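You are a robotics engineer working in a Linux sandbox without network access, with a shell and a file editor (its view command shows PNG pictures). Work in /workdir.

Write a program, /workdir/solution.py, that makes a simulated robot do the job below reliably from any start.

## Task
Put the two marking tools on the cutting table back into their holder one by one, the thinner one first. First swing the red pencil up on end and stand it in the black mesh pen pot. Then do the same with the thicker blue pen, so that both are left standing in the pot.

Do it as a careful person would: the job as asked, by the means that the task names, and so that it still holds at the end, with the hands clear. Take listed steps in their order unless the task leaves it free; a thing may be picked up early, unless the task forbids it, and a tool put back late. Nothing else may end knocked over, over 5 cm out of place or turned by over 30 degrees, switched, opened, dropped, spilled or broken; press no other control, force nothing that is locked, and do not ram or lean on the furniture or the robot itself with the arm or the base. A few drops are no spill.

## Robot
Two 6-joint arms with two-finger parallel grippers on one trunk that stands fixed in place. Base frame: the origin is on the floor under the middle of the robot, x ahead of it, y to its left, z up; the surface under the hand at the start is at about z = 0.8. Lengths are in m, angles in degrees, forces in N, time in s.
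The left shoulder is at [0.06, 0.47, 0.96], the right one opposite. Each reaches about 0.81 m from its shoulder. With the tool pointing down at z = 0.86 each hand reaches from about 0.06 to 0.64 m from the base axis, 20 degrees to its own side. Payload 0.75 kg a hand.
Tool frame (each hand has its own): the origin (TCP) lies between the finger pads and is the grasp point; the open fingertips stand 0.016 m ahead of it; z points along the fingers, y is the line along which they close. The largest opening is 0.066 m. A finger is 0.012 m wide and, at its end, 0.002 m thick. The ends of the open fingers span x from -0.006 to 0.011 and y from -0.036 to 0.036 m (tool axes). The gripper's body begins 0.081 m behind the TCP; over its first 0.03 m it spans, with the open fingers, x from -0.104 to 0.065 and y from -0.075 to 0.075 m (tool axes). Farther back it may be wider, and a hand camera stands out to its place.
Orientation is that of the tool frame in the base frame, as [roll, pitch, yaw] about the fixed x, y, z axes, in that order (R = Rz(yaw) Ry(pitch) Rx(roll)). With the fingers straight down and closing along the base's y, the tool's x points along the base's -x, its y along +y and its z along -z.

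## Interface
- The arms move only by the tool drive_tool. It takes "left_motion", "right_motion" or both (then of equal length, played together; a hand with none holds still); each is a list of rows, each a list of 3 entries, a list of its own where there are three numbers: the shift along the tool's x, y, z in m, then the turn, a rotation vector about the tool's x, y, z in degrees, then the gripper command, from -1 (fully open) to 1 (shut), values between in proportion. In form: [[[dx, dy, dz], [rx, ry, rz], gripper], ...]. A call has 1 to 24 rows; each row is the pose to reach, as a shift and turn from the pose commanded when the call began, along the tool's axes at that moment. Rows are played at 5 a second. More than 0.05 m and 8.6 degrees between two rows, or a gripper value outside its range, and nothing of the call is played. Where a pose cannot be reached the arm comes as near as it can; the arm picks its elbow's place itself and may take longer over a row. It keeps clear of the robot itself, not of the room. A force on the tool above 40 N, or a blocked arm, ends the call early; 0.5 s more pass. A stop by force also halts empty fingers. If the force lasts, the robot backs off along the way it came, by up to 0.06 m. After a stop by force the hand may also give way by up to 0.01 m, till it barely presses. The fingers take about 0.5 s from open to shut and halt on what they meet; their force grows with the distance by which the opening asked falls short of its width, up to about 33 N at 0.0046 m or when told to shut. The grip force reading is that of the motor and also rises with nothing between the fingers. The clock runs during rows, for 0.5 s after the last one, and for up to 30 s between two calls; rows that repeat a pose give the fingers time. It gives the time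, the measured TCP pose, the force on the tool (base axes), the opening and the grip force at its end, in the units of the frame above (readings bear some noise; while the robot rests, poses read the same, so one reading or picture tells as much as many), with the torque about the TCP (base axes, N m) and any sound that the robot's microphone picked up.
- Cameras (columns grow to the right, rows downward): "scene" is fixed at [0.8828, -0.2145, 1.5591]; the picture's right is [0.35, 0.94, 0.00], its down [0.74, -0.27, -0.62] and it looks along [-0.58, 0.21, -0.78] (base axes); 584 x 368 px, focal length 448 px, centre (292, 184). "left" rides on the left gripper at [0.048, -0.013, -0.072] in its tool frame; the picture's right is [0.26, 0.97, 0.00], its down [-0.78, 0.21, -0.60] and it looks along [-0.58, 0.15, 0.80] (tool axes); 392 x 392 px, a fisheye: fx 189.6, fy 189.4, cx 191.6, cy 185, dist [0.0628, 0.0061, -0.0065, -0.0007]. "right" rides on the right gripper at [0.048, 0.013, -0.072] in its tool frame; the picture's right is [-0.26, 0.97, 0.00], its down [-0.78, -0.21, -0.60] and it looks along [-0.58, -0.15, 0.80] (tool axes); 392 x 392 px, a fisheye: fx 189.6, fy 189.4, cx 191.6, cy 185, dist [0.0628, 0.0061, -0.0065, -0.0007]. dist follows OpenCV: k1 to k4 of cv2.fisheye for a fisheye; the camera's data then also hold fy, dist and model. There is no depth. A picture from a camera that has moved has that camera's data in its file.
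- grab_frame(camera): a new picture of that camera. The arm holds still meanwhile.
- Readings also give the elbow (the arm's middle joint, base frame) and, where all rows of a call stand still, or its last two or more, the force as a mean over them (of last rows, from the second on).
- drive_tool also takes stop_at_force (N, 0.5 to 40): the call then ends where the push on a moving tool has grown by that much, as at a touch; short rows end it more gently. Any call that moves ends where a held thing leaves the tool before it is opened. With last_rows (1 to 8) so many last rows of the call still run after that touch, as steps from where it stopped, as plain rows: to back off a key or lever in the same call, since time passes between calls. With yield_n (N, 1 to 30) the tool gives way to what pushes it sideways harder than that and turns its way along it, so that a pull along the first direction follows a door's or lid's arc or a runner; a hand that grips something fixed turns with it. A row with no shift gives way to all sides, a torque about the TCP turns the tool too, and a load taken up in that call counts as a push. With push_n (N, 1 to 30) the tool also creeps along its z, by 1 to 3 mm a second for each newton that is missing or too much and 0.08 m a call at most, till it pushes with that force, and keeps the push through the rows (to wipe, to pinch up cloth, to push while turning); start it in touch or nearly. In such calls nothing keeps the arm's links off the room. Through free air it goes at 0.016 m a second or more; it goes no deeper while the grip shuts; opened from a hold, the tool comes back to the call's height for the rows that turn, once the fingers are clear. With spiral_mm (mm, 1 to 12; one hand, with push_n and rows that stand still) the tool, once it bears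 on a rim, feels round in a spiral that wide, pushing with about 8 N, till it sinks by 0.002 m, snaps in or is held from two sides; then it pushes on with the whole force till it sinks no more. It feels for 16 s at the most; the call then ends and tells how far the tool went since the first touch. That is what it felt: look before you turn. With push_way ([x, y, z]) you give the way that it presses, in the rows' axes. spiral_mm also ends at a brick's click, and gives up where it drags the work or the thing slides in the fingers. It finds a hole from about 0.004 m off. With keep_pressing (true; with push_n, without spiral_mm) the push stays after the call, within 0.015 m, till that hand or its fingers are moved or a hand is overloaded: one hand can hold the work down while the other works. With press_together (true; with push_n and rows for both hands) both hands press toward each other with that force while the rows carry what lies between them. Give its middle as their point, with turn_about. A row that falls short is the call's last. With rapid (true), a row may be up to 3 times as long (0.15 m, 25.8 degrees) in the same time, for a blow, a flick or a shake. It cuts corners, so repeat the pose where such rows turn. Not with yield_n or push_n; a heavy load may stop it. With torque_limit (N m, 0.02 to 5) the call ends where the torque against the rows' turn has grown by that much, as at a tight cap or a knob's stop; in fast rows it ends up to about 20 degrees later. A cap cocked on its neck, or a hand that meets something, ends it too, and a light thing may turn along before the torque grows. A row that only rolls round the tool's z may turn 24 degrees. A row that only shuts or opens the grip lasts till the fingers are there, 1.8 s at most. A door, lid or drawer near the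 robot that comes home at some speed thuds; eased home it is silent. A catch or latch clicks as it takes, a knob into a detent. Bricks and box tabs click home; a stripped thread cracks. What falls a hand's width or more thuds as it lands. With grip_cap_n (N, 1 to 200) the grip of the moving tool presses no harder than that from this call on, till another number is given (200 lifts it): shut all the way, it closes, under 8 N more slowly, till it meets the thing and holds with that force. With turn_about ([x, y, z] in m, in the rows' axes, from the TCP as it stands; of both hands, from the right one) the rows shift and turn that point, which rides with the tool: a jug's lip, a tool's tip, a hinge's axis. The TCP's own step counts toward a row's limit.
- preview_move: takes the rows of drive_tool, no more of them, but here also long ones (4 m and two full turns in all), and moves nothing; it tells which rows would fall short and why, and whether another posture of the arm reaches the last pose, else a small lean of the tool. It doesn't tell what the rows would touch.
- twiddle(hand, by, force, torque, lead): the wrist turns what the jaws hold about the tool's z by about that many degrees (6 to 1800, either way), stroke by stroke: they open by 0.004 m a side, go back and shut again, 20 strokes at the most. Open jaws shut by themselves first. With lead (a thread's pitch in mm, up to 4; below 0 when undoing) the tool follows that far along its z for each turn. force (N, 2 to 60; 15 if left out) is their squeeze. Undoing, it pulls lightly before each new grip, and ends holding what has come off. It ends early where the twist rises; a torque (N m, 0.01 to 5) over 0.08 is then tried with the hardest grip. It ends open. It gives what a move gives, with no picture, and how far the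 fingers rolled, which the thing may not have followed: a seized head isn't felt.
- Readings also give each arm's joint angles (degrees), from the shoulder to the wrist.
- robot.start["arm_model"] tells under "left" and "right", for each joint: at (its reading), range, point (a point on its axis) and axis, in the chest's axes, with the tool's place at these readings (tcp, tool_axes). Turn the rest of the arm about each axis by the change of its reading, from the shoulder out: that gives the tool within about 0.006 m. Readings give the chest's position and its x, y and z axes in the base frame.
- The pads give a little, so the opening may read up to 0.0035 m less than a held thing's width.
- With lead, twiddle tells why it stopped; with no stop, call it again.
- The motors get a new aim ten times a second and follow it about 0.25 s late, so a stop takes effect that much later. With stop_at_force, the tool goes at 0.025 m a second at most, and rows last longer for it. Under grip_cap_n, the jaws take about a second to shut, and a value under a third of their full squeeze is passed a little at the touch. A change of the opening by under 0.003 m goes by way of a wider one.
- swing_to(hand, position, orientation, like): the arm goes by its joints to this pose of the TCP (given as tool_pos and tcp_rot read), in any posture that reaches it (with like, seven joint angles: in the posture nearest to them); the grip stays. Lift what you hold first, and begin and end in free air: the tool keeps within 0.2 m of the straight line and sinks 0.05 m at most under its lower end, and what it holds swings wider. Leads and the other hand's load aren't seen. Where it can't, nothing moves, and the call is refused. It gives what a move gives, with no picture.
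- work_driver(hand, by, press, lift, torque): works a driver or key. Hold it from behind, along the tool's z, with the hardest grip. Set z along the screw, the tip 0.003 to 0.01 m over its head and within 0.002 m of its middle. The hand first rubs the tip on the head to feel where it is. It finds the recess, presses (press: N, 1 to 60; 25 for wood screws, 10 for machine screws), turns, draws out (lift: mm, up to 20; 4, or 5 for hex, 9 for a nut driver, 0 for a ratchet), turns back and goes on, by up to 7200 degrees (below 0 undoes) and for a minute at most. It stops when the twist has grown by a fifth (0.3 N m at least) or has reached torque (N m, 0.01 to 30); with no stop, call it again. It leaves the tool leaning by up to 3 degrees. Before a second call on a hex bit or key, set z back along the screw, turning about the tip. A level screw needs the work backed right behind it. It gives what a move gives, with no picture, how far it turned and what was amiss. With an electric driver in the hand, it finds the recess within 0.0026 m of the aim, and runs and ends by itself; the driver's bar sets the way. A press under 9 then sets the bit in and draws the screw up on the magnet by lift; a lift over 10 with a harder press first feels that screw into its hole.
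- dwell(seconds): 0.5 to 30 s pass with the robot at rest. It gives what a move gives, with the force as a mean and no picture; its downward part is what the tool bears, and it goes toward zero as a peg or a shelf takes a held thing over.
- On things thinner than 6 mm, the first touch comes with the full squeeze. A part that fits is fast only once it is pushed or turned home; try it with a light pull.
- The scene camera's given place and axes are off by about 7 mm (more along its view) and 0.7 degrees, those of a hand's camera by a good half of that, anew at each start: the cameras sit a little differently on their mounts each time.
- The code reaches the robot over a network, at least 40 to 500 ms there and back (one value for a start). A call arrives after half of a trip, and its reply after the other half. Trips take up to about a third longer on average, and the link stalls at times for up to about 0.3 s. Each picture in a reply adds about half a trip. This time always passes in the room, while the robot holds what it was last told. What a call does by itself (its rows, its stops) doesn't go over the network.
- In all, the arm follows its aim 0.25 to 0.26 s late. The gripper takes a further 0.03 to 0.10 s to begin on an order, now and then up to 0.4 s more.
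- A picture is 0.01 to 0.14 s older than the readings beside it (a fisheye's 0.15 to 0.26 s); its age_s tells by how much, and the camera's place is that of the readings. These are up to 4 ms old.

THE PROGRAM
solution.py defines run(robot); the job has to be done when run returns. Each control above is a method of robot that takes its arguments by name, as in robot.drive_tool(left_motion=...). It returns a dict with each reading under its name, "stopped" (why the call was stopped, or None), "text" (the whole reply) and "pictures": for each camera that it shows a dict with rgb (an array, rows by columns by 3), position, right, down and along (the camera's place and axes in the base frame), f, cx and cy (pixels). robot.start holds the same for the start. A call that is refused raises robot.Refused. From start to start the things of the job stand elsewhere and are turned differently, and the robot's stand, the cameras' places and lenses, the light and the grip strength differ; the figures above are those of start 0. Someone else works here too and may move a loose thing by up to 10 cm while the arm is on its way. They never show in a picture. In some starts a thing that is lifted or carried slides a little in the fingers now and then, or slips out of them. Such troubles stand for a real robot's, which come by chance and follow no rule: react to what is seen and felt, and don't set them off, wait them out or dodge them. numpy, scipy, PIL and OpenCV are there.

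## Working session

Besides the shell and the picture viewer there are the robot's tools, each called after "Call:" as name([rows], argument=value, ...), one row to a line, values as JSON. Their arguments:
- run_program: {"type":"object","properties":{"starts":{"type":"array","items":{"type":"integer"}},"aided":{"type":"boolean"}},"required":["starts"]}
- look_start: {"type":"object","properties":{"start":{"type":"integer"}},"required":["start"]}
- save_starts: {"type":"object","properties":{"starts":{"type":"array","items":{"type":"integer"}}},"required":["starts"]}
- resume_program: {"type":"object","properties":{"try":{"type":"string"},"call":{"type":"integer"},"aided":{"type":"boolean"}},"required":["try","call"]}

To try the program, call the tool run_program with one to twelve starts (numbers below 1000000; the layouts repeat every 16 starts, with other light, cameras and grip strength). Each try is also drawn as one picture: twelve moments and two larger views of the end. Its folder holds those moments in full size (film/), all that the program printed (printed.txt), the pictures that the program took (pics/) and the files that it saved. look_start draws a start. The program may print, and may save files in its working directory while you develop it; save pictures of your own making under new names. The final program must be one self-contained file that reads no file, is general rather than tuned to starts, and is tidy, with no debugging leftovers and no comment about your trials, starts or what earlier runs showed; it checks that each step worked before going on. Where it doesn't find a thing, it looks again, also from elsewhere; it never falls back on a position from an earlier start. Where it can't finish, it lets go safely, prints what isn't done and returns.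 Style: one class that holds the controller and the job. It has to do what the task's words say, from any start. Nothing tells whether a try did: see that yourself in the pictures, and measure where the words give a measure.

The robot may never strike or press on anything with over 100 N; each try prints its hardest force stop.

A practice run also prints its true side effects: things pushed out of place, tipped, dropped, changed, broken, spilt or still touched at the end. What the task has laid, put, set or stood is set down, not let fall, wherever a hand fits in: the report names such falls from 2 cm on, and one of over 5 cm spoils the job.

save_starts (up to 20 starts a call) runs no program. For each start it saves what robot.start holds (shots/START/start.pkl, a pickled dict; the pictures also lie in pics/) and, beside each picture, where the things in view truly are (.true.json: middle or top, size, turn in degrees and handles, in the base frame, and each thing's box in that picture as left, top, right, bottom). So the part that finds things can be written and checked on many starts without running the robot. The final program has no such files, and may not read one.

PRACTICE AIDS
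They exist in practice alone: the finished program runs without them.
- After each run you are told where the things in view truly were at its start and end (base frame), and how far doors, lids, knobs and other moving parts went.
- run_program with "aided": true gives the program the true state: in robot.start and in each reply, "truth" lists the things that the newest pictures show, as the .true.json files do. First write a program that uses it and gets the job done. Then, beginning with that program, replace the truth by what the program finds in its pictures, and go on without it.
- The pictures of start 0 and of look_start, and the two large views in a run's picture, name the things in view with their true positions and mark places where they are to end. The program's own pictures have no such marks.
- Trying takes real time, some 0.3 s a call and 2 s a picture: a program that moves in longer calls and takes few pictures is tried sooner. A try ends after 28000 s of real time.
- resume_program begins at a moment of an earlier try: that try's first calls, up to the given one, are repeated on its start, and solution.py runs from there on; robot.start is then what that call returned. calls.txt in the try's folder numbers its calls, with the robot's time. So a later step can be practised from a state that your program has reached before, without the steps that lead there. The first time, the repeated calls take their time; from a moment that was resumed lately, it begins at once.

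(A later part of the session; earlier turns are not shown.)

Call:
run_program(starts=[0,1,2,3,10,12,13,14,15,4,7,11], aided=true)

```text
start 0: the program ran to its end; ended at 138 s after 105 calls; force stops 0; side effects: none; picture: runs/005_start0/film.png
truly, at the start (base frame, m): pencil middle [0.457, 0.178, 0.804], turned 149.0 degrees; pen middle [0.502, -0.246, 0.805], turned 155.0 degrees; clothes brush middle [0.34, 0.355, 0.816], turned -78.0 degrees; pen pot middle [0.53, 0.022, 0.849], turned 161.0 degrees; curved ruler middle [0.777, 0.326, 0.801], turned -97.0 degrees
truly, at the end (base frame, m): pencil middle [0.546, 0.015, 0.876], turned -3.0 degrees; pen pot top [0.53, 0.022, 0.804], turned 161.0 degrees; pen middle [0.54, 0.029, 0.863], turned -15.0 degrees; clothes brush middle [0.34, 0.355, 0.816], turned -78.0 degrees

start 1: the program ran to its end; ended at 177 s after 146 calls; force stops 2, the hardest at 40 N; side effects: none; picture: runs/005_start1/film.png
truly, at the start (base frame, m): pencil middle [0.335, 0.044, 0.804], turned 36.0 degrees; pen middle [0.474, -0.172, 0.805], turned 170.0 degrees; clothes brush middle [0.34, 0.305, 0.816], turned -78.0 degrees; pen pot middle [0.551, -0.081, 0.849], turned -17.0 degrees
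truly, at the end (base frame, m): pencil middle [0.313, -0.047, 0.804], turned 36.0 degrees; pen pot top [0.551, -0.081, 0.804], turned -17.0 degrees; pen middle [0.56, -0.064, 0.87], turned 66.0 degrees; clothes brush middle [0.34, 0.305, 0.816], turned -78.0 degrees
pencil empty
pencil the left arm was stopped: stopped in row 1 (left hand): the force on the tool passed its limit at 40 N (the readings are from after the stop); the commanded pose is now the measured one
pencil the left arm was stopped: stopped in row 1 (left hand): the force on the tool passed its limit at 40 N (the readings are from after the stop); the commanded pose is now the measured one

start 2: the program ran to its end; ended at 112 s after 102 calls; force stops 0; side effects: none; picture: runs/005_start2/film.png
truly, at the start (base frame, m): pencil middle [0.436, 0.053, 0.804], turned 97.0 degrees; pen pot top [0.556, 0.063, 0.804], turned 31.0 degrees; pen middle [0.477, -0.158, 0.805], turned -20.0 degrees; pen pot middle [0.556, 0.063, 0.849], turned 31.0 degrees; clothes brush middle [0.34, 0.405, 0.816], turned -78.0 degrees
truly, at the end (base frame, m): pencil middle [0.572, 0.067, 0.876], turned -2.0 degrees; pen pot top [0.556, 0.063, 0.804], turned 31.0 degrees; pen middle [0.576, 0.053, 0.87], turned -152.0 degrees

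start 3: the program crashed; ended at 56 s after 49 calls; force stops 1, the hardest at 40 N; side effects: none; picture: runs/005_start3/film.png
truly, at the start (base frame, m): pencil middle [0.584, 0.193, 0.804], turned -98.0 degrees; pen pot top [0.477, 0.123, 0.804], turned 135.0 degrees; pen middle [0.409, -0.135, 0.805], turned 120.0 degrees; pen pot middle [0.477, 0.123, 0.849], turned 135.0 degrees; clothes brush middle [0.34, 0.455, 0.816], turned -78.0 degrees
truly, at the end (base frame, m): pencil middle [0.516, 0.121, 0.875], turned -163.0 degrees; pen pot top [0.499, 0.12, 0.804], turned 128.0 degrees; pen middle [0.409, -0.135, 0.805], turned 120.0 degrees; pen pot middle [0.499, 0.12, 0.849], turned 128.0 degrees; clothes brush middle [0.34, 0.455, 0.816], turned -78.0 degrees; curved ruler middle [0.777, 0.426, 0.801], turned -97.0 degrees
pencil the left arm was stopped: stopped in row 7 (left hand): the force on the tool passed its limit at 40 N (the readings are from after the stop); the commanded pose is now the measured one
Traceback (most recent call last):
  File "solution.py", line 570, in run
    PenPotJob(robot).run()
    ~~~~~~~~~~~~~~~~~~~~^^
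  File "solution.py", line 560, in run
    try: self.do(item); break
         ~~~~~~~^^^^^^
  File "solution.py", line 512, in do
    pl=self.place(item); grip=self.plan_transfer(item,pl,away); h=grip.hand; o=OTHER[h]; self.extra={k:v for k,v in vars(grip).items() if k!='insertion'}
                                                                  ^^^^^^^^^
AttributeError: 'NoneType' object has no attribute 'hand'

start 10: the program ran to its end; ended at 126 s after 100 calls; force stops 0; side effects: none; picture: runs/005_start10/film.png
truly, at the start (base frame, m): pencil middle [0.416, 0.191, 0.804], turned 142.0 degrees; pen middle [0.6, -0.216, 0.805], turned 161.0 degrees; pen pot middle [0.578, -0.1, 0.849], turned -95.0 degrees; clothes brush middle [0.39, 0.355, 0.816], turned -78.0 degrees
truly, at the end (base frame, m): pencil middle [0.594, -0.098, 0.875], turned -153.0 degrees; pen pot top [0.578, -0.1, 0.804], turned -95.0 degrees; pen middle [0.582, -0.09, 0.863], turned 18.0 degrees; clothes brush middle [0.39, 0.355, 0.816], turned -78.0 degrees

start 12: the program crashed; ended at 45 s after 37 calls; force stops 1, the hardest at 40 N; side effects: none; picture: runs/005_start12/film.png
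truly, at the start (base frame, m): pencil middle [0.514, 0.089, 0.804], turned 44.0 degrees; pen middle [0.568, -0.308, 0.805], turned -61.0 degrees; pen pot middle [0.515, -0.163, 0.849], turned -23.0 degrees; clothes brush middle [0.34, 0.355, 0.816], turned -78.0 degrees
truly, at the end (base frame, m): pencil middle [0.515, 0.092, 0.804], turned 46.0 degrees; pen middle [0.568, -0.308, 0.805], turned -61.0 degrees; pen pot middle [0.515, -0.163, 0.849], turned -23.0 degrees; clothes brush middle [0.34, 0.355, 0.816], turned -78.0 degrees; curved ruler middle [0.777, 0.326, 0.801], turned -97.0 degrees
pencil the right arm has no clear way to [ 0.507 -0.173  1.087]
Traceback (most recent call last):
  File "solution.py", line 560, in run
    try: self.do(item); break
         ~~~~~~~^^^^^^
  File "solution.py", line 531, in do
    self.swing(h,at_height(spot,POT_RIM_Z+0.05)-rot@grip.foot,rot,ins.joints,load)
    ~~~~~~~~~~^^^^^^^^^^^^^^^^^^^^^^^^^^^^^^^^^^^^^^^^^^^^^^^^^^^^^^^^^^^^^^^^^^^^
  File "solution.py", line 475, in swing
    raise RuntimeError(f"the {hand} arm has no clear way to {pos.round(3)}")
RuntimeError: the right arm has no clear way to [ 0.507 -0.173  1.087]

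During handling of the above exception, another exception occurred:

Traceback (most recent call last):
  File "solution.py", line 570, in run
    PenPotJob(robot).run()
    ~~~~~~~~~~~~~~~~~~~~^^
  File "solution.py", line 563, in run
    for h in HANDS: self.set_fingers(h,0.04); self.rise(h,1.0); self.snap(h,'fail')
                                              ~~~~~~~~~^^^^^^^
  File "solution.py", line 258, in rise
    self.move(hand, self.within_reach(hand, at_height(pos, height), rot), rot, trim=0)
    ~~~~~~~~~^^^^^^^^^^^^^^^^^^^^^^^^^^^^^^^^^^^^^^^^^^^^^^^^^^^^^^^^^^^^^^^^^^^^^^^^^
  File "solution.py", line 245, in move
    self.follow(hand, path[1:], trim)
    ~~~~~~~~~~~^^^^^^^^^^^^^^^^^^^^^^
  File "solution.py", line 223, in follow
    self.play(hand, poses)
    ~~~~~~~~~^^^^^^^^^^^^^
  File "solution.py", line 208, in play
    raise RuntimeError(f"the {hand} arm was stopped: {stopped}")
RuntimeError: the right arm was stopped: stopped in row 3 (right hand): the force on the tool passed its limit at 40 N (the readings are from after the stop) (hand on the other arm); the commanded pose is now the measured one

start 13: the program ran to its end; ended at 122 s after 102 calls; force stops 0; side effects: none; picture: runs/005_start13/film.png
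truly, at the start (base frame, m): pencil middle [0.411, 0.292, 0.804], turned 95.0 degrees; pen pot top [0.555, -0.014, 0.804], turned 170.0 degrees; pen middle [0.358, -0.214, 0.805], turned 128.0 degrees; clothes brush middle [0.34, 0.405, 0.816], turned -78.0 degrees; pen pot middle [0.555, -0.014, 0.849], turned 170.0 degrees
truly, at the end (base frame, m): pencil middle [0.571, -0.018, 0.875], turned -171.0 degrees; pen pot top [0.555, -0.014, 0.804], turned 170.0 degrees; pen middle [0.562, -0.001, 0.865], turned 169.0 degrees; clothes brush middle [0.34, 0.405, 0.816], turned -78.0 degrees

start 14: the program ran to its end; ended at 142 s after 141 calls; force stops 0; side effects: none; picture: runs/005_start14/film.png
truly, at the start (base frame, m): pencil middle [0.319, 0.158, 0.804], turned 36.0 degrees; pen pot top [0.521, 0.03, 0.804], turned -32.0 degrees; pen middle [0.509, -0.18, 0.805], turned -104.0 degrees; clothes brush middle [0.34, 0.355, 0.816], turned -78.0 degrees; pen pot middle [0.521, 0.03, 0.849], turned -32.0 degrees
truly, at the end (base frame, m): pencil middle [0.535, 0.038, 0.875], turned 30.0 degrees; pen pot top [0.521, 0.03, 0.804], turned -32.0 degrees; pen middle [0.544, -0.211, 0.805], turned -99.0 degrees; clothes brush middle [0.34, 0.355, 0.816], turned -78.0 degrees
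pen the right arm was stopped: stopped in row 10 (right hand): the held thing left the tool; the commanded pose is now the measured one
pen the right arm was stopped: stopped in row 10 (right hand): the held thing left the tool; the commanded pose is now the measured one
pen the right arm was stopped: stopped in row 9 (right hand): the held thing left the tool; the commanded pose is now the measured one

start 15: the program ran to its end; ended at 183 s after 184 calls; force stops 1, the hardest at 40 N; side effects: none; picture: runs/005_start15/film.png
truly, at the start (base frame, m): pencil middle [0.497, 0.091, 0.804], turned 70.0 degrees; pen middle [0.5, -0.157, 0.805], turned 159.0 degrees; pen pot middle [0.48, -0.05, 0.849], turned -90.0 degrees; clothes brush middle [0.34, 0.355, 0.816], turned -78.0 degrees
truly, at the end (base frame, m): pencil middle [0.463, -0.045, 0.876], turned 135.0 degrees; pen pot top [0.48, -0.05, 0.804], turned -90.0 degrees; pen middle [0.48, -0.037, 0.863], turned -31.0 degrees; clothes brush middle [0.34, 0.355, 0.816], turned -78.0 degrees
pencil empty
pencil the left arm was stopped: stopped in row 10 (left hand): the held thing left the tool; the commanded pose is now the measured one
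pen the right arm was stopped: stopped in row 1 (right hand): the force on the tool passed its limit at 40 N (the readings are from after the stop); the commanded pose is now the measured one

start 4: the program ran to its end; ended at 142 s after 131 calls; force stops 0; side effects: none; picture: runs/005_start4/film.png
truly, at the start (base frame, m): pencil middle [0.347, 0.159, 0.804], turned -13.0 degrees; pen pot top [0.529, -0.013, 0.804], turned -48.0 degrees; pen middle [0.546, -0.235, 0.805], turned 127.0 degrees; pen pot middle [0.529, -0.013, 0.849], turned -48.0 degrees; clothes brush middle [0.34, 0.355, 0.816], turned -78.0 degrees
truly, at the end (base frame, m): pencil middle [0.543, -0.024, 0.877], turned -9.0 degrees; pen pot top [0.529, -0.013, 0.804], turned -48.0 degrees; pen middle [0.535, -0.011, 0.863], turned -13.0 degrees; clothes brush middle [0.34, 0.355, 0.816], turned -78.0 degrees
pen the right arm was stopped: stopped in row 9 (right hand): the held thing left the tool; the commanded pose is now the measured one

start 7: the program ran to its end; ended at 159 s after 128 calls; force stops 1, the hardest at 40 N; side effects: none; picture: runs/005_start7/film.png
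truly, at the start (base frame, m): pencil middle [0.451, 0.094, 0.804], turned 152.0 degrees; pen pot top [0.54, -0.031, 0.804], turned 179.0 degrees; pen middle [0.536, -0.159, 0.805], turned 163.0 degrees; clothes brush middle [0.34, 0.355, 0.816], turned -78.0 degrees; pen pot middle [0.54, -0.031, 0.849], turned 179.0 degrees
truly, at the end (base frame, m): pencil middle [0.555, -0.024, 0.876], turned 32.0 degrees; pen pot top [0.54, -0.031, 0.804], turned 179.0 degrees; pen middle [0.542, -0.019, 0.864], turned 23.0 degrees; clothes brush middle [0.34, 0.355, 0.816], turned -78.0 degrees
pencil the left arm was stopped: stopped in row 1 (left hand): the force on the tool passed its limit at 40 N (the readings are from after the stop); the commanded pose is now the measured one

start 11: the program crashed; ended at 56 s after 48 calls; force stops 1, the hardest at 40 N; side effects: none; picture: runs/005_start11/film.png
truly, at the start (base frame, m): pencil middle [0.368, 0.042, 0.804], turned 54.0 degrees; pen middle [0.363, -0.278, 0.805], turned -168.0 degrees; pen pot middle [0.501, -0.109, 0.849], turned 75.0 degrees; clothes brush middle [0.34, 0.305, 0.816], turned -78.0 degrees
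truly, at the end (base frame, m): pencil middle [0.539, -0.106, 0.876], turned 32.0 degrees; pen pot top [0.523, -0.112, 0.804], turned 70.0 degrees; pen middle [0.363, -0.278, 0.805], turned -168.0 degrees; pen pot middle [0.523, -0.112, 0.849], turned 70.0 degrees
pencil the left arm was stopped: stopped in row 8 (left hand): the force on the tool passed its limit at 40 N (the readings are from after the stop); the commanded pose is now the measured one
Traceback (most recent call last):
  File "solution.py", line 570, in run
    PenPotJob(robot).run()
    ~~~~~~~~~~~~~~~~~~~~^^
  File "solution.py", line 560, in run
    try: self.do(item); break
         ~~~~~~~^^^^^^
  File "solution.py", line 512, in do
    pl=self.place(item); grip=self.plan_transfer(item,pl,away); h=grip.hand; o=OTHER[h]; self.extra={k:v for k,v in vars(grip).items() if k!='insertion'}
                                                                  ^^^^^^^^^
AttributeError: 'NoneType' object has no attribute 'hand'
```

```bash
cd /workdir
for s in 1 3 11 12; do echo "== $s"; awk '/touch/{t[n++%3]=$0; next} {if(n){for(i=0;i<3;i++) print "    " t[(n+i)%3]; n=0} print}' runs/005_start$s/notes.txt | cut -c1-150 | sed 's/centre in tool err//' | head -24; done
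```

```text
== 1
1.7 plan right 1 10 0 [  66.   41.   76.   -6.   55. -147.]
    26.0 touch 1.9 0.8 [0.8, 3.4, 8.3]
    27.0 touch 0.1 0.7 [3.4, 9.3, 12.8]
    28.1 touch 0.0 0.8 [2.0, 5.9, 16.4]
29.9 shut  [-71.  52. -13.] world [-28. -84.  -0.] 33.0 108 [0.799, 0.809] 0.0
32.8 lifted  [-104.   55.  138.] world [ -31.  -87. -157.] 33.0 108 [0.799, 0.809] 0.0
32.8 FAILED empty
37.6 plan left 1 20 0 [52. 54. 52. 20. 77. 80.]
    66.8 touch 0.5 -2.9 [-8.8, 10.6, 7.5]
    67.9 touch 0.0 -2.9 [-7.6, 11.8, 9.4]
    69.0 touch 0.0 -2.9 [3.9, -1.9, 13.1]
71.1 FAILED the left arm was stopped: stopped in row 1 (left hand): the force on the tool passed its limit at 40 N (the readings are from after the st
77.0 plan left 1 20 0 [52. 54. 52. 21. 76. 82.]
    92.8 touch 1.4 -3.0 [-10.4, 12.5, 5.6]
    93.9 touch 0.1 -3.1 [7.6, -7.3, 11.5]
    95.0 touch 0.0 -3.1 [6.2, -4.1, 14.9]
97.1 FAILED the left arm was stopped: stopped in row 1 (left hand): the force on the tool passed its limit at 40 N (the readings are from after the st
103.4 plan right 1 20 0 [  47.   30.   99.  -25.   43. -106.]
    129.5 touch 1.0 2.8 [2.2, 4.0, 10.7]
    130.6 touch 0.1 2.7 [-0.6, 2.4, 14.9]
    131.8 touch 0.0 2.7 [-3.9, -1.6, 18.8]
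133.7 shut  [1. 5. 1.] world [ 0. -5. -1.] 172.0 1 [0.8, 0.811] 0.008
136.6 lifted  [-1.  3.  1.] world [-1. -3. -1.] 173.0 0 [0.95, 0.96] 0.008
140.8 pot [ 0.551 -0.081  0.8  ] [0.551, -0.081, 0.849]
== 3
1.6 plan left 1 20 0 [16. 53. 53. 21. 71. 92.]
    21.5 touch 1.5 1.4 [-3.1, 0.8, 7.2]
    22.5 touch 0.1 1.3 [-10.1, 2.7, 9.1]
    23.5 touch 0.1 1.2 [-13.3, 4.8, 12.2]
25.1 shut  [-81.  -0. -31.] world [12. 86.  1.] -99.0 22 [0.799, 0.81] 0.0054
27.8 lifted  [-81.  -0. -31.] world [12. 86.  1.] -98.0 23 [0.956, 0.968] 0.0054
32.2 pot [0.477 0.123 0.8  ] [0.477, 0.123, 0.849]
32.2 insertion 1.2 az -10 way 20 lean 20 [0.    0.    0.051] [ 55.   9. 104. -85.  42. 103.]
40.9 above  [-83.   0. -30.] world [ 0.  1. 88.] 160.0 90 [1.011, 1.183] 0.0054
45.1 half  [-83.  -1. -29.] world [ 1. -1. 88.] 42.0 90 [0.867, 1.039] 0.0054
50.1 FAILED the left arm was stopped: stopped in row 7 (left hand): the force on the tool passed its limit at 40 N (the readings are from after the st
== 11
1.8 plan left 1 10 0 [45. 40. 76. 11. 62. 94.]
    19.0 touch 1.4 5.1 [2.4, -2.0, 5.3]
    20.1 touch 1.1 4.0 [3.7, -3.0, 11.1]
    21.2 touch 0.1 3.9 [3.2, -1.3, 12.9]
23.0 shut  [-91.   3. -15.] world [51. 76. -1.] 56.0 24 [0.799, 0.811] 0.0054
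26.0 lifted  [-90.   3. -14.] world [51. 76. -2.] 57.0 23 [0.951, 0.963] 0.0054
29.2 pot [ 0.501 -0.109  0.8  ] [0.501, -0.109, 0.849]
29.2 insertion 1.3 az -23 way 20 lean 20 [0.    0.    0.051] [ 64.  46.  50. -82.  41.  88.]
38.1 above  [-88.   0. -14.] world [ 2. -1. 89.] 59.0 89 [1.012, 1.184] 0.0054
43.2 half  [-89.  -2. -15.] world [ 0. -3. 90.] 69.0 89 [0.869, 1.042] 0.0054
49.0 FAILED the left arm was stopped: stopped in row 8 (left hand): the force on the tool passed its limit at 40 N (the readings are from after the st
== 12
1.6 plan right 1 30 0 [  53.   56.   51.   -6.   43. -168.]
    26.5 touch 1.5 4.4 [4.9, 6.4, 9.4]
    27.6 touch 0.0 4.4 [-0.8, -0.4, 10.1]
    28.6 touch 0.2 4.3 [-5.9, -6.6, 10.6]
30.2 shut  [-1.  4.  1.] world [ 2. -3. -1.] 46.0 16 [0.799, 0.809] 0.0056
33.0 lifted  [-0.  5.  1.] world [ 4. -4. -1.] 45.0 17 [0.955, 0.968] 0.0053
39.3 pot [ 0.515 -0.163  0.8  ] [0.515, -0.163, 0.849]
39.3 insertion 1.2 az 54 way 40 lean 20 [0.    0.    0.051] [ 24.   6. 101.  59.  30. -72.]
39.3 FAILED the right arm has no clear way to [ 0.507 -0.173  1.087]
```

```bash
cd /workdir; cat > /tmp/an.py <<'E'
import pickle,sys,numpy as np
for s in sys.argv[1:]:
    L=pickle.load(open(f'/workdir/runs/005_start{s}/log.pkl','rb')); last={}
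    print('==',s)
    for e in L:
        for t in e['truth']:
            if t['name'] in('pencil','pen') and e['tag'] in('start','hover1','hover2','hover3','touch','fail'):
                c=np.array(t['centre'])
                if t['name'] in last and np.abs(c-last[t['name']]).max()>0.008 and t['name']==e['item']: print(e['state']['time'],e['tag'],t['name'],last[t['name']],'->',c,t['yaw'])
                last[t['name']]=c
E
python3 /tmp/an.py 0 1 2 3 4 7 10 11 12 13 14 15; for s in 14 15 4 7; do echo "== $s"; awk '/touch/{t=$0; n=1; next} {if(n){print "    " t; n=0} print}' runs/005_start$s/notes.txt | cut -c1-130 | sed 's/centre in tool err//' | grep -E "plan|touch|shut|lifted|FAILED|above"; done
```

```text
== 0
== 1
16.7 hover2 pencil [0.335 0.044 0.804] -> [ 0.316 -0.022  0.804] 33.0
18.2 hover3 pencil [ 0.316 -0.022  0.804] -> [ 0.309 -0.041  0.804] 33.0
== 2
== 3
12.0 hover2 pencil [0.584 0.193 0.804] -> [0.582 0.271 0.804] -98.0
13.3 hover3 pencil [0.582 0.271 0.804] -> [0.582 0.282 0.804] -98.0
53.8 fail pencil [0.582 0.282 0.804] -> [0.516 0.121 0.875] -163.0
== 4
== 7
15.6 hover2 pencil [0.451 0.094 0.804] -> [0.483 0.182 0.804] 150.0
== 10
== 11
9.5 hover2 pencil [0.368 0.042 0.804] -> [0.409 0.085 0.804] 54.0
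12.2 hover3 pencil [0.409 0.085 0.804] -> [0.432 0.109 0.804] 54.0
53.3 fail pencil [0.431 0.109 0.804] -> [ 0.539 -0.106  0.876] 32.0
== 12
42.3 fail pencil [0.514 0.089 0.804] -> [0.512 0.088 0.962] 45.0
== 13
== 14
83.5 fail pen [ 0.509 -0.18   0.805] -> [ 0.515 -0.196  0.805] -103.0
135.2 fail pen [ 0.518 -0.203  0.805] -> [ 0.544 -0.211  0.805] -99.0
== 15
9.7 hover2 pencil [0.497 0.091 0.804] -> [0.5   0.142 0.804] 70.0
13.0 hover3 pencil [0.5   0.142 0.804] -> [0.501 0.15  0.804] 70.0
47.2 fail pencil [0.501 0.15  0.804] -> [0.509 0.16  0.804] 74.0
== 14
1.6 plan left 1 20 0 [ 34.  29. 100.  22.  60.  58.]
    21.4 touch 0.1 0.3 [-5.1, 5.8, 16.4]
23.0 shut  [ 1. -1. -2.] world [ 0. -1.  2.] 39.0 4 [0.8, 0.809] 0.0061
25.8 lifted  [ 0.  0. -2.] world [0. 0. 2.] 39.0 4 [0.956, 0.964] 0.0061
36.6 above  [2. 6. 4.] world [ 4.  5. -3.] 92.0 91 [0.917, 1.089] 0.0061
48.6 plan right 1 20 0 [ 23.  33.  93.  23.  44. 111.]
    77.1 touch 0.1 -0.1 [0.5, -2.0, 16.1]
78.7 shut  [ 1.  1. -3.] world [ 1. -0.  3.] -105.0 2 [0.799, 0.813] 0.008
82.3 FAILED the right arm was stopped: stopped in row 10 (right hand): the held thing left the tool; the commanded pose is now the
86.3 plan right 1 20 0 [ 20.  33.  93.  24.  46. 108.]
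    103.0 touch 0.1 -0.7 [1.5, -2.6, 18.7]
104.6 shut  [-1. -0. -3.] world [-1. -2.  2.] -103.0 0 [0.8, 0.811] 0.0082
108.0 FAILED the right arm was stopped: stopped in row 10 (right hand): the held thing left the tool; the commanded pose is now th
112.2 plan right 1 20 0 [ 19.  33.  93.  24.  46. 107.]
    129.1 touch 0.1 -0.3 [-3.1, -3.2, 16.4]
130.6 shut  [ 3.  1. -1.] world [1. 3. 2.] -104.0 9 [0.799, 0.812] 0.0078
134.0 FAILED the right arm was stopped: stopped in row 9 (right hand): the held thing left the tool; the commanded pose is now the
== 15
1.6 plan left 1 20 0 [29. 49. 61. 21. 68. 91.]
    15.1 touch -0.4 23.8 [16.9, -9.4, -2.3]
16.6 shut  [-61.  18.   1.] world [  2.  60. -23.] 70.0 0 [0.8, 0.808] 0.0
19.0 lifted  [-106.   25.  125.] world [  -1.   61. -155.] 70.0 0 [0.8, 0.808] 0.0
19.0 FAILED empty
23.2 plan left 1 20 0 [23. 45. 71. 22. 65. 84.]
    39.5 touch 0.2 -2.0 [3.6, 0.7, 14.3]
41.0 shut  [ 2. -3. -3.] world [ 3. -2.  4.] 72.0 7 [0.799, 0.808] 0.0061
44.5 FAILED the left arm was stopped: stopped in row 10 (left hand): the held thing left the tool; the commanded pose is now the m
48.5 plan left 1 20 0 [22. 44. 72. 22. 64. 86.]
    64.8 touch 0.0 -1.9 [-5.8, 4.3, 13.7]
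66.8 shut  [-1. -3. -4.] world [4. 2. 4.] 76.0 35 [0.798, 0.809] 0.0055
69.5 lifted  [-8. -2. 10.] world [  3.   4. -12.] 77.0 44 [0.916, 0.976] 0.0053
83.4 above  [-6.  9. 18.] world [21.  1. -1.] 153.0 106 [0.925, 1.092] 0.0053
96.0 plan right 1 10 -10 [26. 53. 54. 15. 74. 42.]
    120.6 touch 0.1 0.4 [15.4, 6.4, 15.3]
122.4 FAILED the right arm was stopped: stopped in row 1 (right hand): the force on the tool passed its limit at 40 N (the reading
128.1 plan right 1 10 -10 [26. 53. 53. 15. 74. 42.]
    143.7 touch 0.1 0.5 [8.3, 2.0, 12.1]
145.2 shut  [ 0.  0. -3.] world [ 0. -1.  3.] 161.0 1 [0.8, 0.81] 0.0111
147.9 lifted  [ 1. -1. -2.] world [-2. -1.  2.] 163.0 14 [0.952, 0.964] 0.0109
161.1 above  [-11. -11.  -6.] world [12. -3. 12.] 70.0 94 [0.934, 1.077] 0.0109
== 4
1.6 plan left 1 20 0 [40. 45. 70.  9. 83. 24.]
    19.0 touch 0.1 5.0 [-3.4, 5.6, 12.7]
20.6 shut  [-1.  5.  2.] world [ 2.  4. -2.] -16.0 6 [0.8, 0.809] 0.0059
23.5 lifted  [-1.  2.  2.] world [ 1.  1. -2.] -15.0 6 [0.949, 0.961] 0.0059
34.0 above  [ -6. -10.  -1.] world [ -2. -10.   6.] -137.0 93 [0.93, 1.103] 0.0053
50.9 plan right 1 20 0 [ 39.  46.  68. -22.  68. -80.]
    74.7 touch 0.1 4.0 [-2.3, -1.6, 13.3]
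76.3 shut  [1. 6. 2.] world [-4. -5. -2.] 126.0 4 [0.8, 0.811] 0.008
79.7 FAILED the right arm was stopped: stopped in row 9 (right hand): the held thing left the tool; the commanded pose is now the 
84.5 plan right 1 20 0 [ 39.  46.  67. -22.  69. -80.]
    100.5 touch 0.2 4.0 [7.4, 7.9, 13.7]
102.1 shut  [0. 5. 2.] world [-4. -4. -2.] 126.0 18 [0.798, 0.811] 0.008
105.0 lifted  [-2.  3.  4.] world [-3. -2. -4.] 127.0 18 [0.948, 0.963] 0.008
118.6 above  [  5. -17.   2.] world [  8. -16.  -6.] -8.0 88 [0.916, 1.059] 0.008
== 7
1.8 plan left 1 20 0 [  48.   29.  100.  -13.   33. -150.]
    29.0 touch 0.0 0.9 [-3.7, 1.8, 18.8]
31.4 FAILED the left arm was stopped: stopped in row 1 (left hand): the force on the tool passed its limit at 40 N (the readings a
37.6 plan left 1 20 10 [  41.   25.  109.  -26.   31. -151.]
    56.0 touch 0.1 3.8 [-4.4, 1.5, 22.7]
57.9 shut  [-2. -2.  0.] world [-0.  2. -1.] 153.0 141 [0.798, 0.809] 0.0061
60.9 lifted  [-1. -1.  0.] world [ 0.  1. -0.] 151.0 141 [0.952, 0.966] 0.0061
76.0 above  [-1. -4.  3.] world [ 2. -4.  0.] 145.0 87 [0.922, 1.095] 0.0054
89.0 plan right 1 20 10 [  42.   35.   89.  -19.   39. -106.]
    115.8 touch 0.1 3.1 [-3.4, -1.3, 14.9]
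117.6 shut  [ 0. -6. -0.] world [2. 6. 2.] 164.0 23 [0.797, 0.814] 0.0079
120.6 lifted  [ 3. -3. -0.] world [3. 1. 2.] 163.0 24 [0.949, 0.967] 0.0079
134.0 above  [ 4. 13.  8.] world [-9. 12. -6.] 121.0 90 [0.917, 1.059] 0.0079
```

```bash
cd /workdir && ls && cat dev/p1_head.py dev/p2_motion.py
```

```text
dev
pics
runs
shots
solution.py
start0
"""Stand the red pencil, then the blue pen, in the mesh pen pot.

Each tool is pinched near one end, swung upright and lowered to the pot's floor,
while the other hand's camera and the scene camera watch it.
Lengths are in metres and angles in degrees, in the base frame unless said otherwise.
"""
import itertools
from types import SimpleNamespace

import cv2
import numpy as np
from scipy import ndimage
from scipy.optimize import least_squares
from scipy.spatial.transform import Rotation

UP = np.array([0.0, 0.0, 1.0])
HANDS = ("left", "right")
OTHER = {"left": "right", "right": "left"}

TABLE_Z = 0.8
POT_RADIUS = 0.04
POT_BORE = 0.037
POT_FLOOR_Z = 0.804
POT_RIM_Z = 0.898
ENTRY_Z = POT_RIM_Z + 0.025
PLATFORM_X, PLATFORM_Z = 0.2, 0.845

FULL_OPENING = 0.066
PICK_OPENING = 0.036
RELEASE_OPENING = 0.032
FINGERTIP = 0.016

# body: length of the coloured barrel; spare: what stands out beyond the fingers.
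PENCIL = SimpleNamespace(name="pencil", length=0.172, body=0.133, radius=0.004, spare=0.04)
PEN = SimpleNamespace(name="pen", length=0.142, body=0.117, radius=0.005, spare=0.025)


def unit(v):
    v = np.asarray(v, float)
    return v / np.maximum(np.linalg.norm(v, axis=-1, keepdims=True), 1e-12)


def heading(angle):
    return np.array([np.cos(np.radians(angle)), np.sin(np.radians(angle)), 0.0])


def bearing(v):
    return np.degrees(np.arctan2(v[1], v[0]))


def between(a, b):
    return abs((a - b + 180) % 360 - 180)


def at_height(p, z):
    return np.array([p[0], p[1], z])


def turn(rotvec):
    return cv2.Rodrigues(np.radians(np.asarray(rotvec, float)))[0]


def turn_vector(matrix):
    return Rotation.from_matrix(matrix).as_rotvec(degrees=True)


def triad(first, second):
    """Orthonormal columns: along `first`, toward `second`, and across both."""
    a = unit(first)
    b = unit(second - (second @ a) * a)
    return np.stack([a, b, np.cross(a, b)], axis=1)


def gaps(points, others):
    """Distance from each of `points` to the nearest of `others`."""
    return np.linalg.norm(points[:, None] - others[None], axis=2).min(axis=1)


class PenPotJob:
    """Drives both arms, reads the cameras and does the job.

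    A step that did not work raises RuntimeError; the tool is then looked for afresh.
    """

    def __init__(self, robot):
        self.robot = robot
        self.state = robot.start
        self.arms = {hand: self.read_arm(hand) for hand in HANDS}
        self.pot = None
        self.clutter = np.empty((0, 3))
        self.standing = {}

    # ------------------------------------------------------------------ kinematics

    def read_arm(self, hand):
        model = self.state["arm_model"][hand]
        points = np.array(model["point"])
        limits = np.delete(np.array(model["range"], float), 2, axis=0)
        upper = points[3] - points[1]
        pos, rot = self.pose(hand)
        return SimpleNamespace(
            shoulder=points[1] + self.state["chest position"],
            sign=np.sign(model["axis"][0][2]),
            upper=np.linalg.norm(upper),
            crank=np.degrees(np.arctan2(np.hypot(*upper[:2]), upper[2])) - model["at"][1],
            fore=np.linalg.norm(points[5] - points[3]),
            tool=np.linalg.norm(model["tcp"] - points[5]),
            low=limits[:, 0], high=limits[:, 1],
            lens=rot.T @ (self.state["pictures"][hand]["position"] - pos),
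            aim=None, way=np.zeros(6), opening=FULL_OPENING)

    def forward(self, hand, q):
        arm = self.arms[hand]
        base = turn(UP * arm.sign * q[0])
        fore = base @ turn([0, q[1] + q[2], 0])
        rot = fore @ turn(UP * arm.sign * q[3]) @ turn([0, q[4], 0]) @ turn(UP * arm.sign * q[5])
        elbow = arm.shoulder + arm.upper * (base @ turn([0, q[1] + arm.crank, 0]))[:, 2]
        return elbow + arm.fore * fore[:, 2] + arm.tool * rot[:, 2], rot

    def spare_reach(self, hand, pos, rot):
        arm = self.arms[hand]
        return arm.upper + arm.fore - np.linalg.norm(pos - arm.tool * rot[:, 2] - arm.shoulder)

    def inverse(self, hand, pos, rot, near):
        """The joint angles for a pose that lie nearest to `near`, or None."""
        arm = self.arms[hand]
        wrist = pos - arm.tool * rot[:, 2] - arm.shoulder
        a, b, c = arm.upper, arm.fore, np.linalg.norm(wrist)
        if not 0.1 < c < a + b - 0.002:
            return None
        slope = np.degrees(np.arccos(wrist[2] / c))
        shoulder = slope - np.degrees(np.arccos((a * a + c * c - b * b) / (2 * a * c))) - arm.crank
        pitch = slope + np.degrees(np.arccos((b * b + c * c - a * a) / (2 * b * c)))
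        w = (turn(UP * bearing(wrist)) @ turn([0, pitch, 0])).T @ rot
        bend = np.degrees(np.arccos(np.clip(w[2, 2], -1, 1)))
        options = [np.array([arm.sign * bearing(wrist), shoulder, pitch - shoulder,
                             arm.sign * bearing(k * w[:2, 2]), k * bend,
                             arm.sign * bearing([-k * w[2, 0], k * w[2, 1]])]) for k in (1, -1)]
        q = min(options, key=lambda option: np.abs(option - near)[3:5] @ [1, 3])
        return q if self.joint_margin(hand, q) > 0 else None

    def joint_margin(self, hand, q):
        return min((q - self.arms[hand].low).min(), (self.arms[hand].high - q).min())

    def within_reach(self, hand, pos, rot):
        """`pos`, drawn level toward the shoulder until the arm reaches it easily."""
        for _ in range(40):
            if self.spare_reach(hand, pos, rot) > 0.012:
                break
            inward = self.arms[hand].shoulder - pos + self.arms[hand].tool * rot[:, 2]
            pos = pos + 0.005 * unit(at_height(inward, 0))
        return pos

    def joints(self, hand):
        return np.delete(np.array(self.state[hand + "_joint angles"], float), 2)

    def pose(self, hand):
        rot = Rotation.from_euler("xyz", self.state[hand + "_tcp_rot"], degrees=True)
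        return np.array(self.state[hand + "_tool_pos"], float), rot.as_matrix()

    # ---------------------------------------------------------------------- motion

    def lead(self, hand, q):
        """How far each joint's command has to lead it, against weight and friction."""
        arm = self.arms[hand]
        pos, rot = self.forward(hand, q)
        lever = np.hypot(*(pos - arm.tool * rot[:, 2] - arm.shoulder)[:2])
        weight = np.array([0, -3.1 * lever, -0.6, 0, -0.3, 0])
        friction = np.array([0.2, 2.1 * lever, 0.4, 0.1, 0.1, 0.1])
        return weight + friction * arm.way

    def anchor(self, hand):
        """Command the pose the arm is in, so that the pose that rows start from is known."""
        arm = self.arms[hand]
        q = self.joints(hand)
        arm.way = np.zeros(6)
        pos, rot = arm.aim = self.forward(hand, q + self.lead(hand, q))
        angles = Rotation.from_matrix(rot).as_euler("xyz", degrees=True)
        try:
            self.state = self.robot.swing_to(hand=hand, position=pos.tolist(),
                                             orientation=angles.tolist(),
                                             like=np.insert(q, 2, 0).tolist())
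        except self.robot.Refused:
            pass

    def play(self, hand, poses):
        """Command the tool through `poses` and let it come to rest at the last."""
        arm = self.arms[hand]
        steps = [arm.aim]
        for pos, rot in poses:
            start, start_rot = steps[-1]
            twist = turn_vector(start_rot.T @ rot)
            count = int(max(np.linalg.norm(pos - start) / 0.045, np.linalg.norm(twist) / 8.2)) + 1
            steps += [(start + (pos - start) * k / count, start_rot @ turn(twist * k / count))
                      for k in range(1, count + 1)]
        steps.append(steps[-1])
        grip = 1 - 2 * arm.opening / FULL_OPENING
        for first in range(1, len(steps), 20):
            start, start_rot = arm.aim
            chunk = steps[first:first + 20]
            rows = [[(start_rot.T @ (pos - start)).tolist(),
                     turn_vector(start_rot.T @ rot).tolist(), grip] for pos, rot in chunk]
            self.state = self.robot.drive_tool(**{hand + "_motion": rows})
            arm.aim = chunk[-1]
            stopped = self.state["stopped"]
            if stopped:
                self.anchor(hand)
                raise RuntimeError(f"the {hand} arm was stopped: {stopped}")

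    def follow(self, hand, path, trim):
        """Run through a joint path; `trim` is the share of the present error that is made up."""
        arm = self.arms[hand]
        last = self.joints(hand)
        pos, rot = self.forward(hand, last + self.lead(hand, last))
        shift = trim * (arm.aim[0] - pos)
        twist = turn(trim * turn_vector(arm.aim[1] @ rot.T))
        poses = []
        for q in path:
            arm.way = np.clip(arm.way + (q - last) / 0.12, -1, 1)
            pos, rot = self.forward(hand, q + self.lead(hand, q))
            poses.append((pos + shift, twist @ rot))
            last = q
        self.play(hand, poses)

    def joint_path(self, hand, start, goal, stride=0.025):
        poses = [self.forward(hand, q) for q in np.linspace(start, goal, 9)]
        rate = max(max(np.linalg.norm(b[0] - a[0]) / stride,
                       np.linalg.norm(turn_vector(a[1].T @ b[1])) / 7.5)
                   for a, b in zip(poses, poses[1:]))
        count = int(max(8 * rate, np.abs(goal - start).max() / 8)) + 1
        return np.linspace(start, goal, count + 1)[1:]

    def move(self, hand, pos, rot, stride=0.02, trim=1.0):
        """Go to a pose in a straight line, `stride` a row."""
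        start, start_rot = self.pose(hand)
        twist = turn_vector(start_rot.T @ rot)
        count = int(max(np.linalg.norm(pos - start) / stride, np.linalg.norm(twist) / 6)) + 1
        path = [self.joints(hand)]
        for share in np.linspace(0, 1, count + 1)[1:]:
            q = self.inverse(hand, start + share * (pos - start),
                             start_rot @ turn(share * twist), path[-1])
            if q is None:
                raise RuntimeError(f"the {hand} arm cannot reach {pos.round(3)}")
            path.append(q)
        self.follow(hand, path[1:], trim)

    def settle(self, hand, pos, rot, within=0.003, stride=0.02):
        """Move, then make up for what the soft joints fell short by."""
        for _ in range(5):
            self.move(hand, pos, rot, stride)
            if np.linalg.norm(self.pose(hand)[0] - pos) < within:
                break

    def rise(self, hand, height):
        """Lift the tool straight up, if it is below that height."""
        pos, rot = self.pose(hand)
        if pos[2] < height - 0.01:
            self.move(hand, self.within_reach(hand, at_height(pos, height), rot), rot, trim=0)

    def set_fingers(self, hand, opening):
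        arm = self.arms[hand]
        arm.opening = opening
        self.play(hand, [arm.aim] * 2)

    def touch_table(self, hand):
        """Sink in small steps until the fingertips stay behind their command."""
        arm = self.arms[hand]
        step, behind = 0.003, 0.0
        for _ in range(18):
            before = self.pose(hand)[0][2]
            self.play(hand, [(arm.aim[0] - step * UP, arm.aim[1])])
            sunk = before - self.pose(hand)[0][2]
            behind = max(0.0, behind + 0.8 * step - sunk)
            self.note("touch", round(sunk * 1000, 1), round(self.tip_height(hand) * 1000, 1), self.state[hand + "_force"])
            if behind > 0.0045:
                return
        raise RuntimeError("the fingers did not meet the table")

    def tip_height(self, hand):
        pos, rot = self.pose(hand)
        return pos[2] + FINGERTIP * rot[2, 2] - TABLE_Z
```

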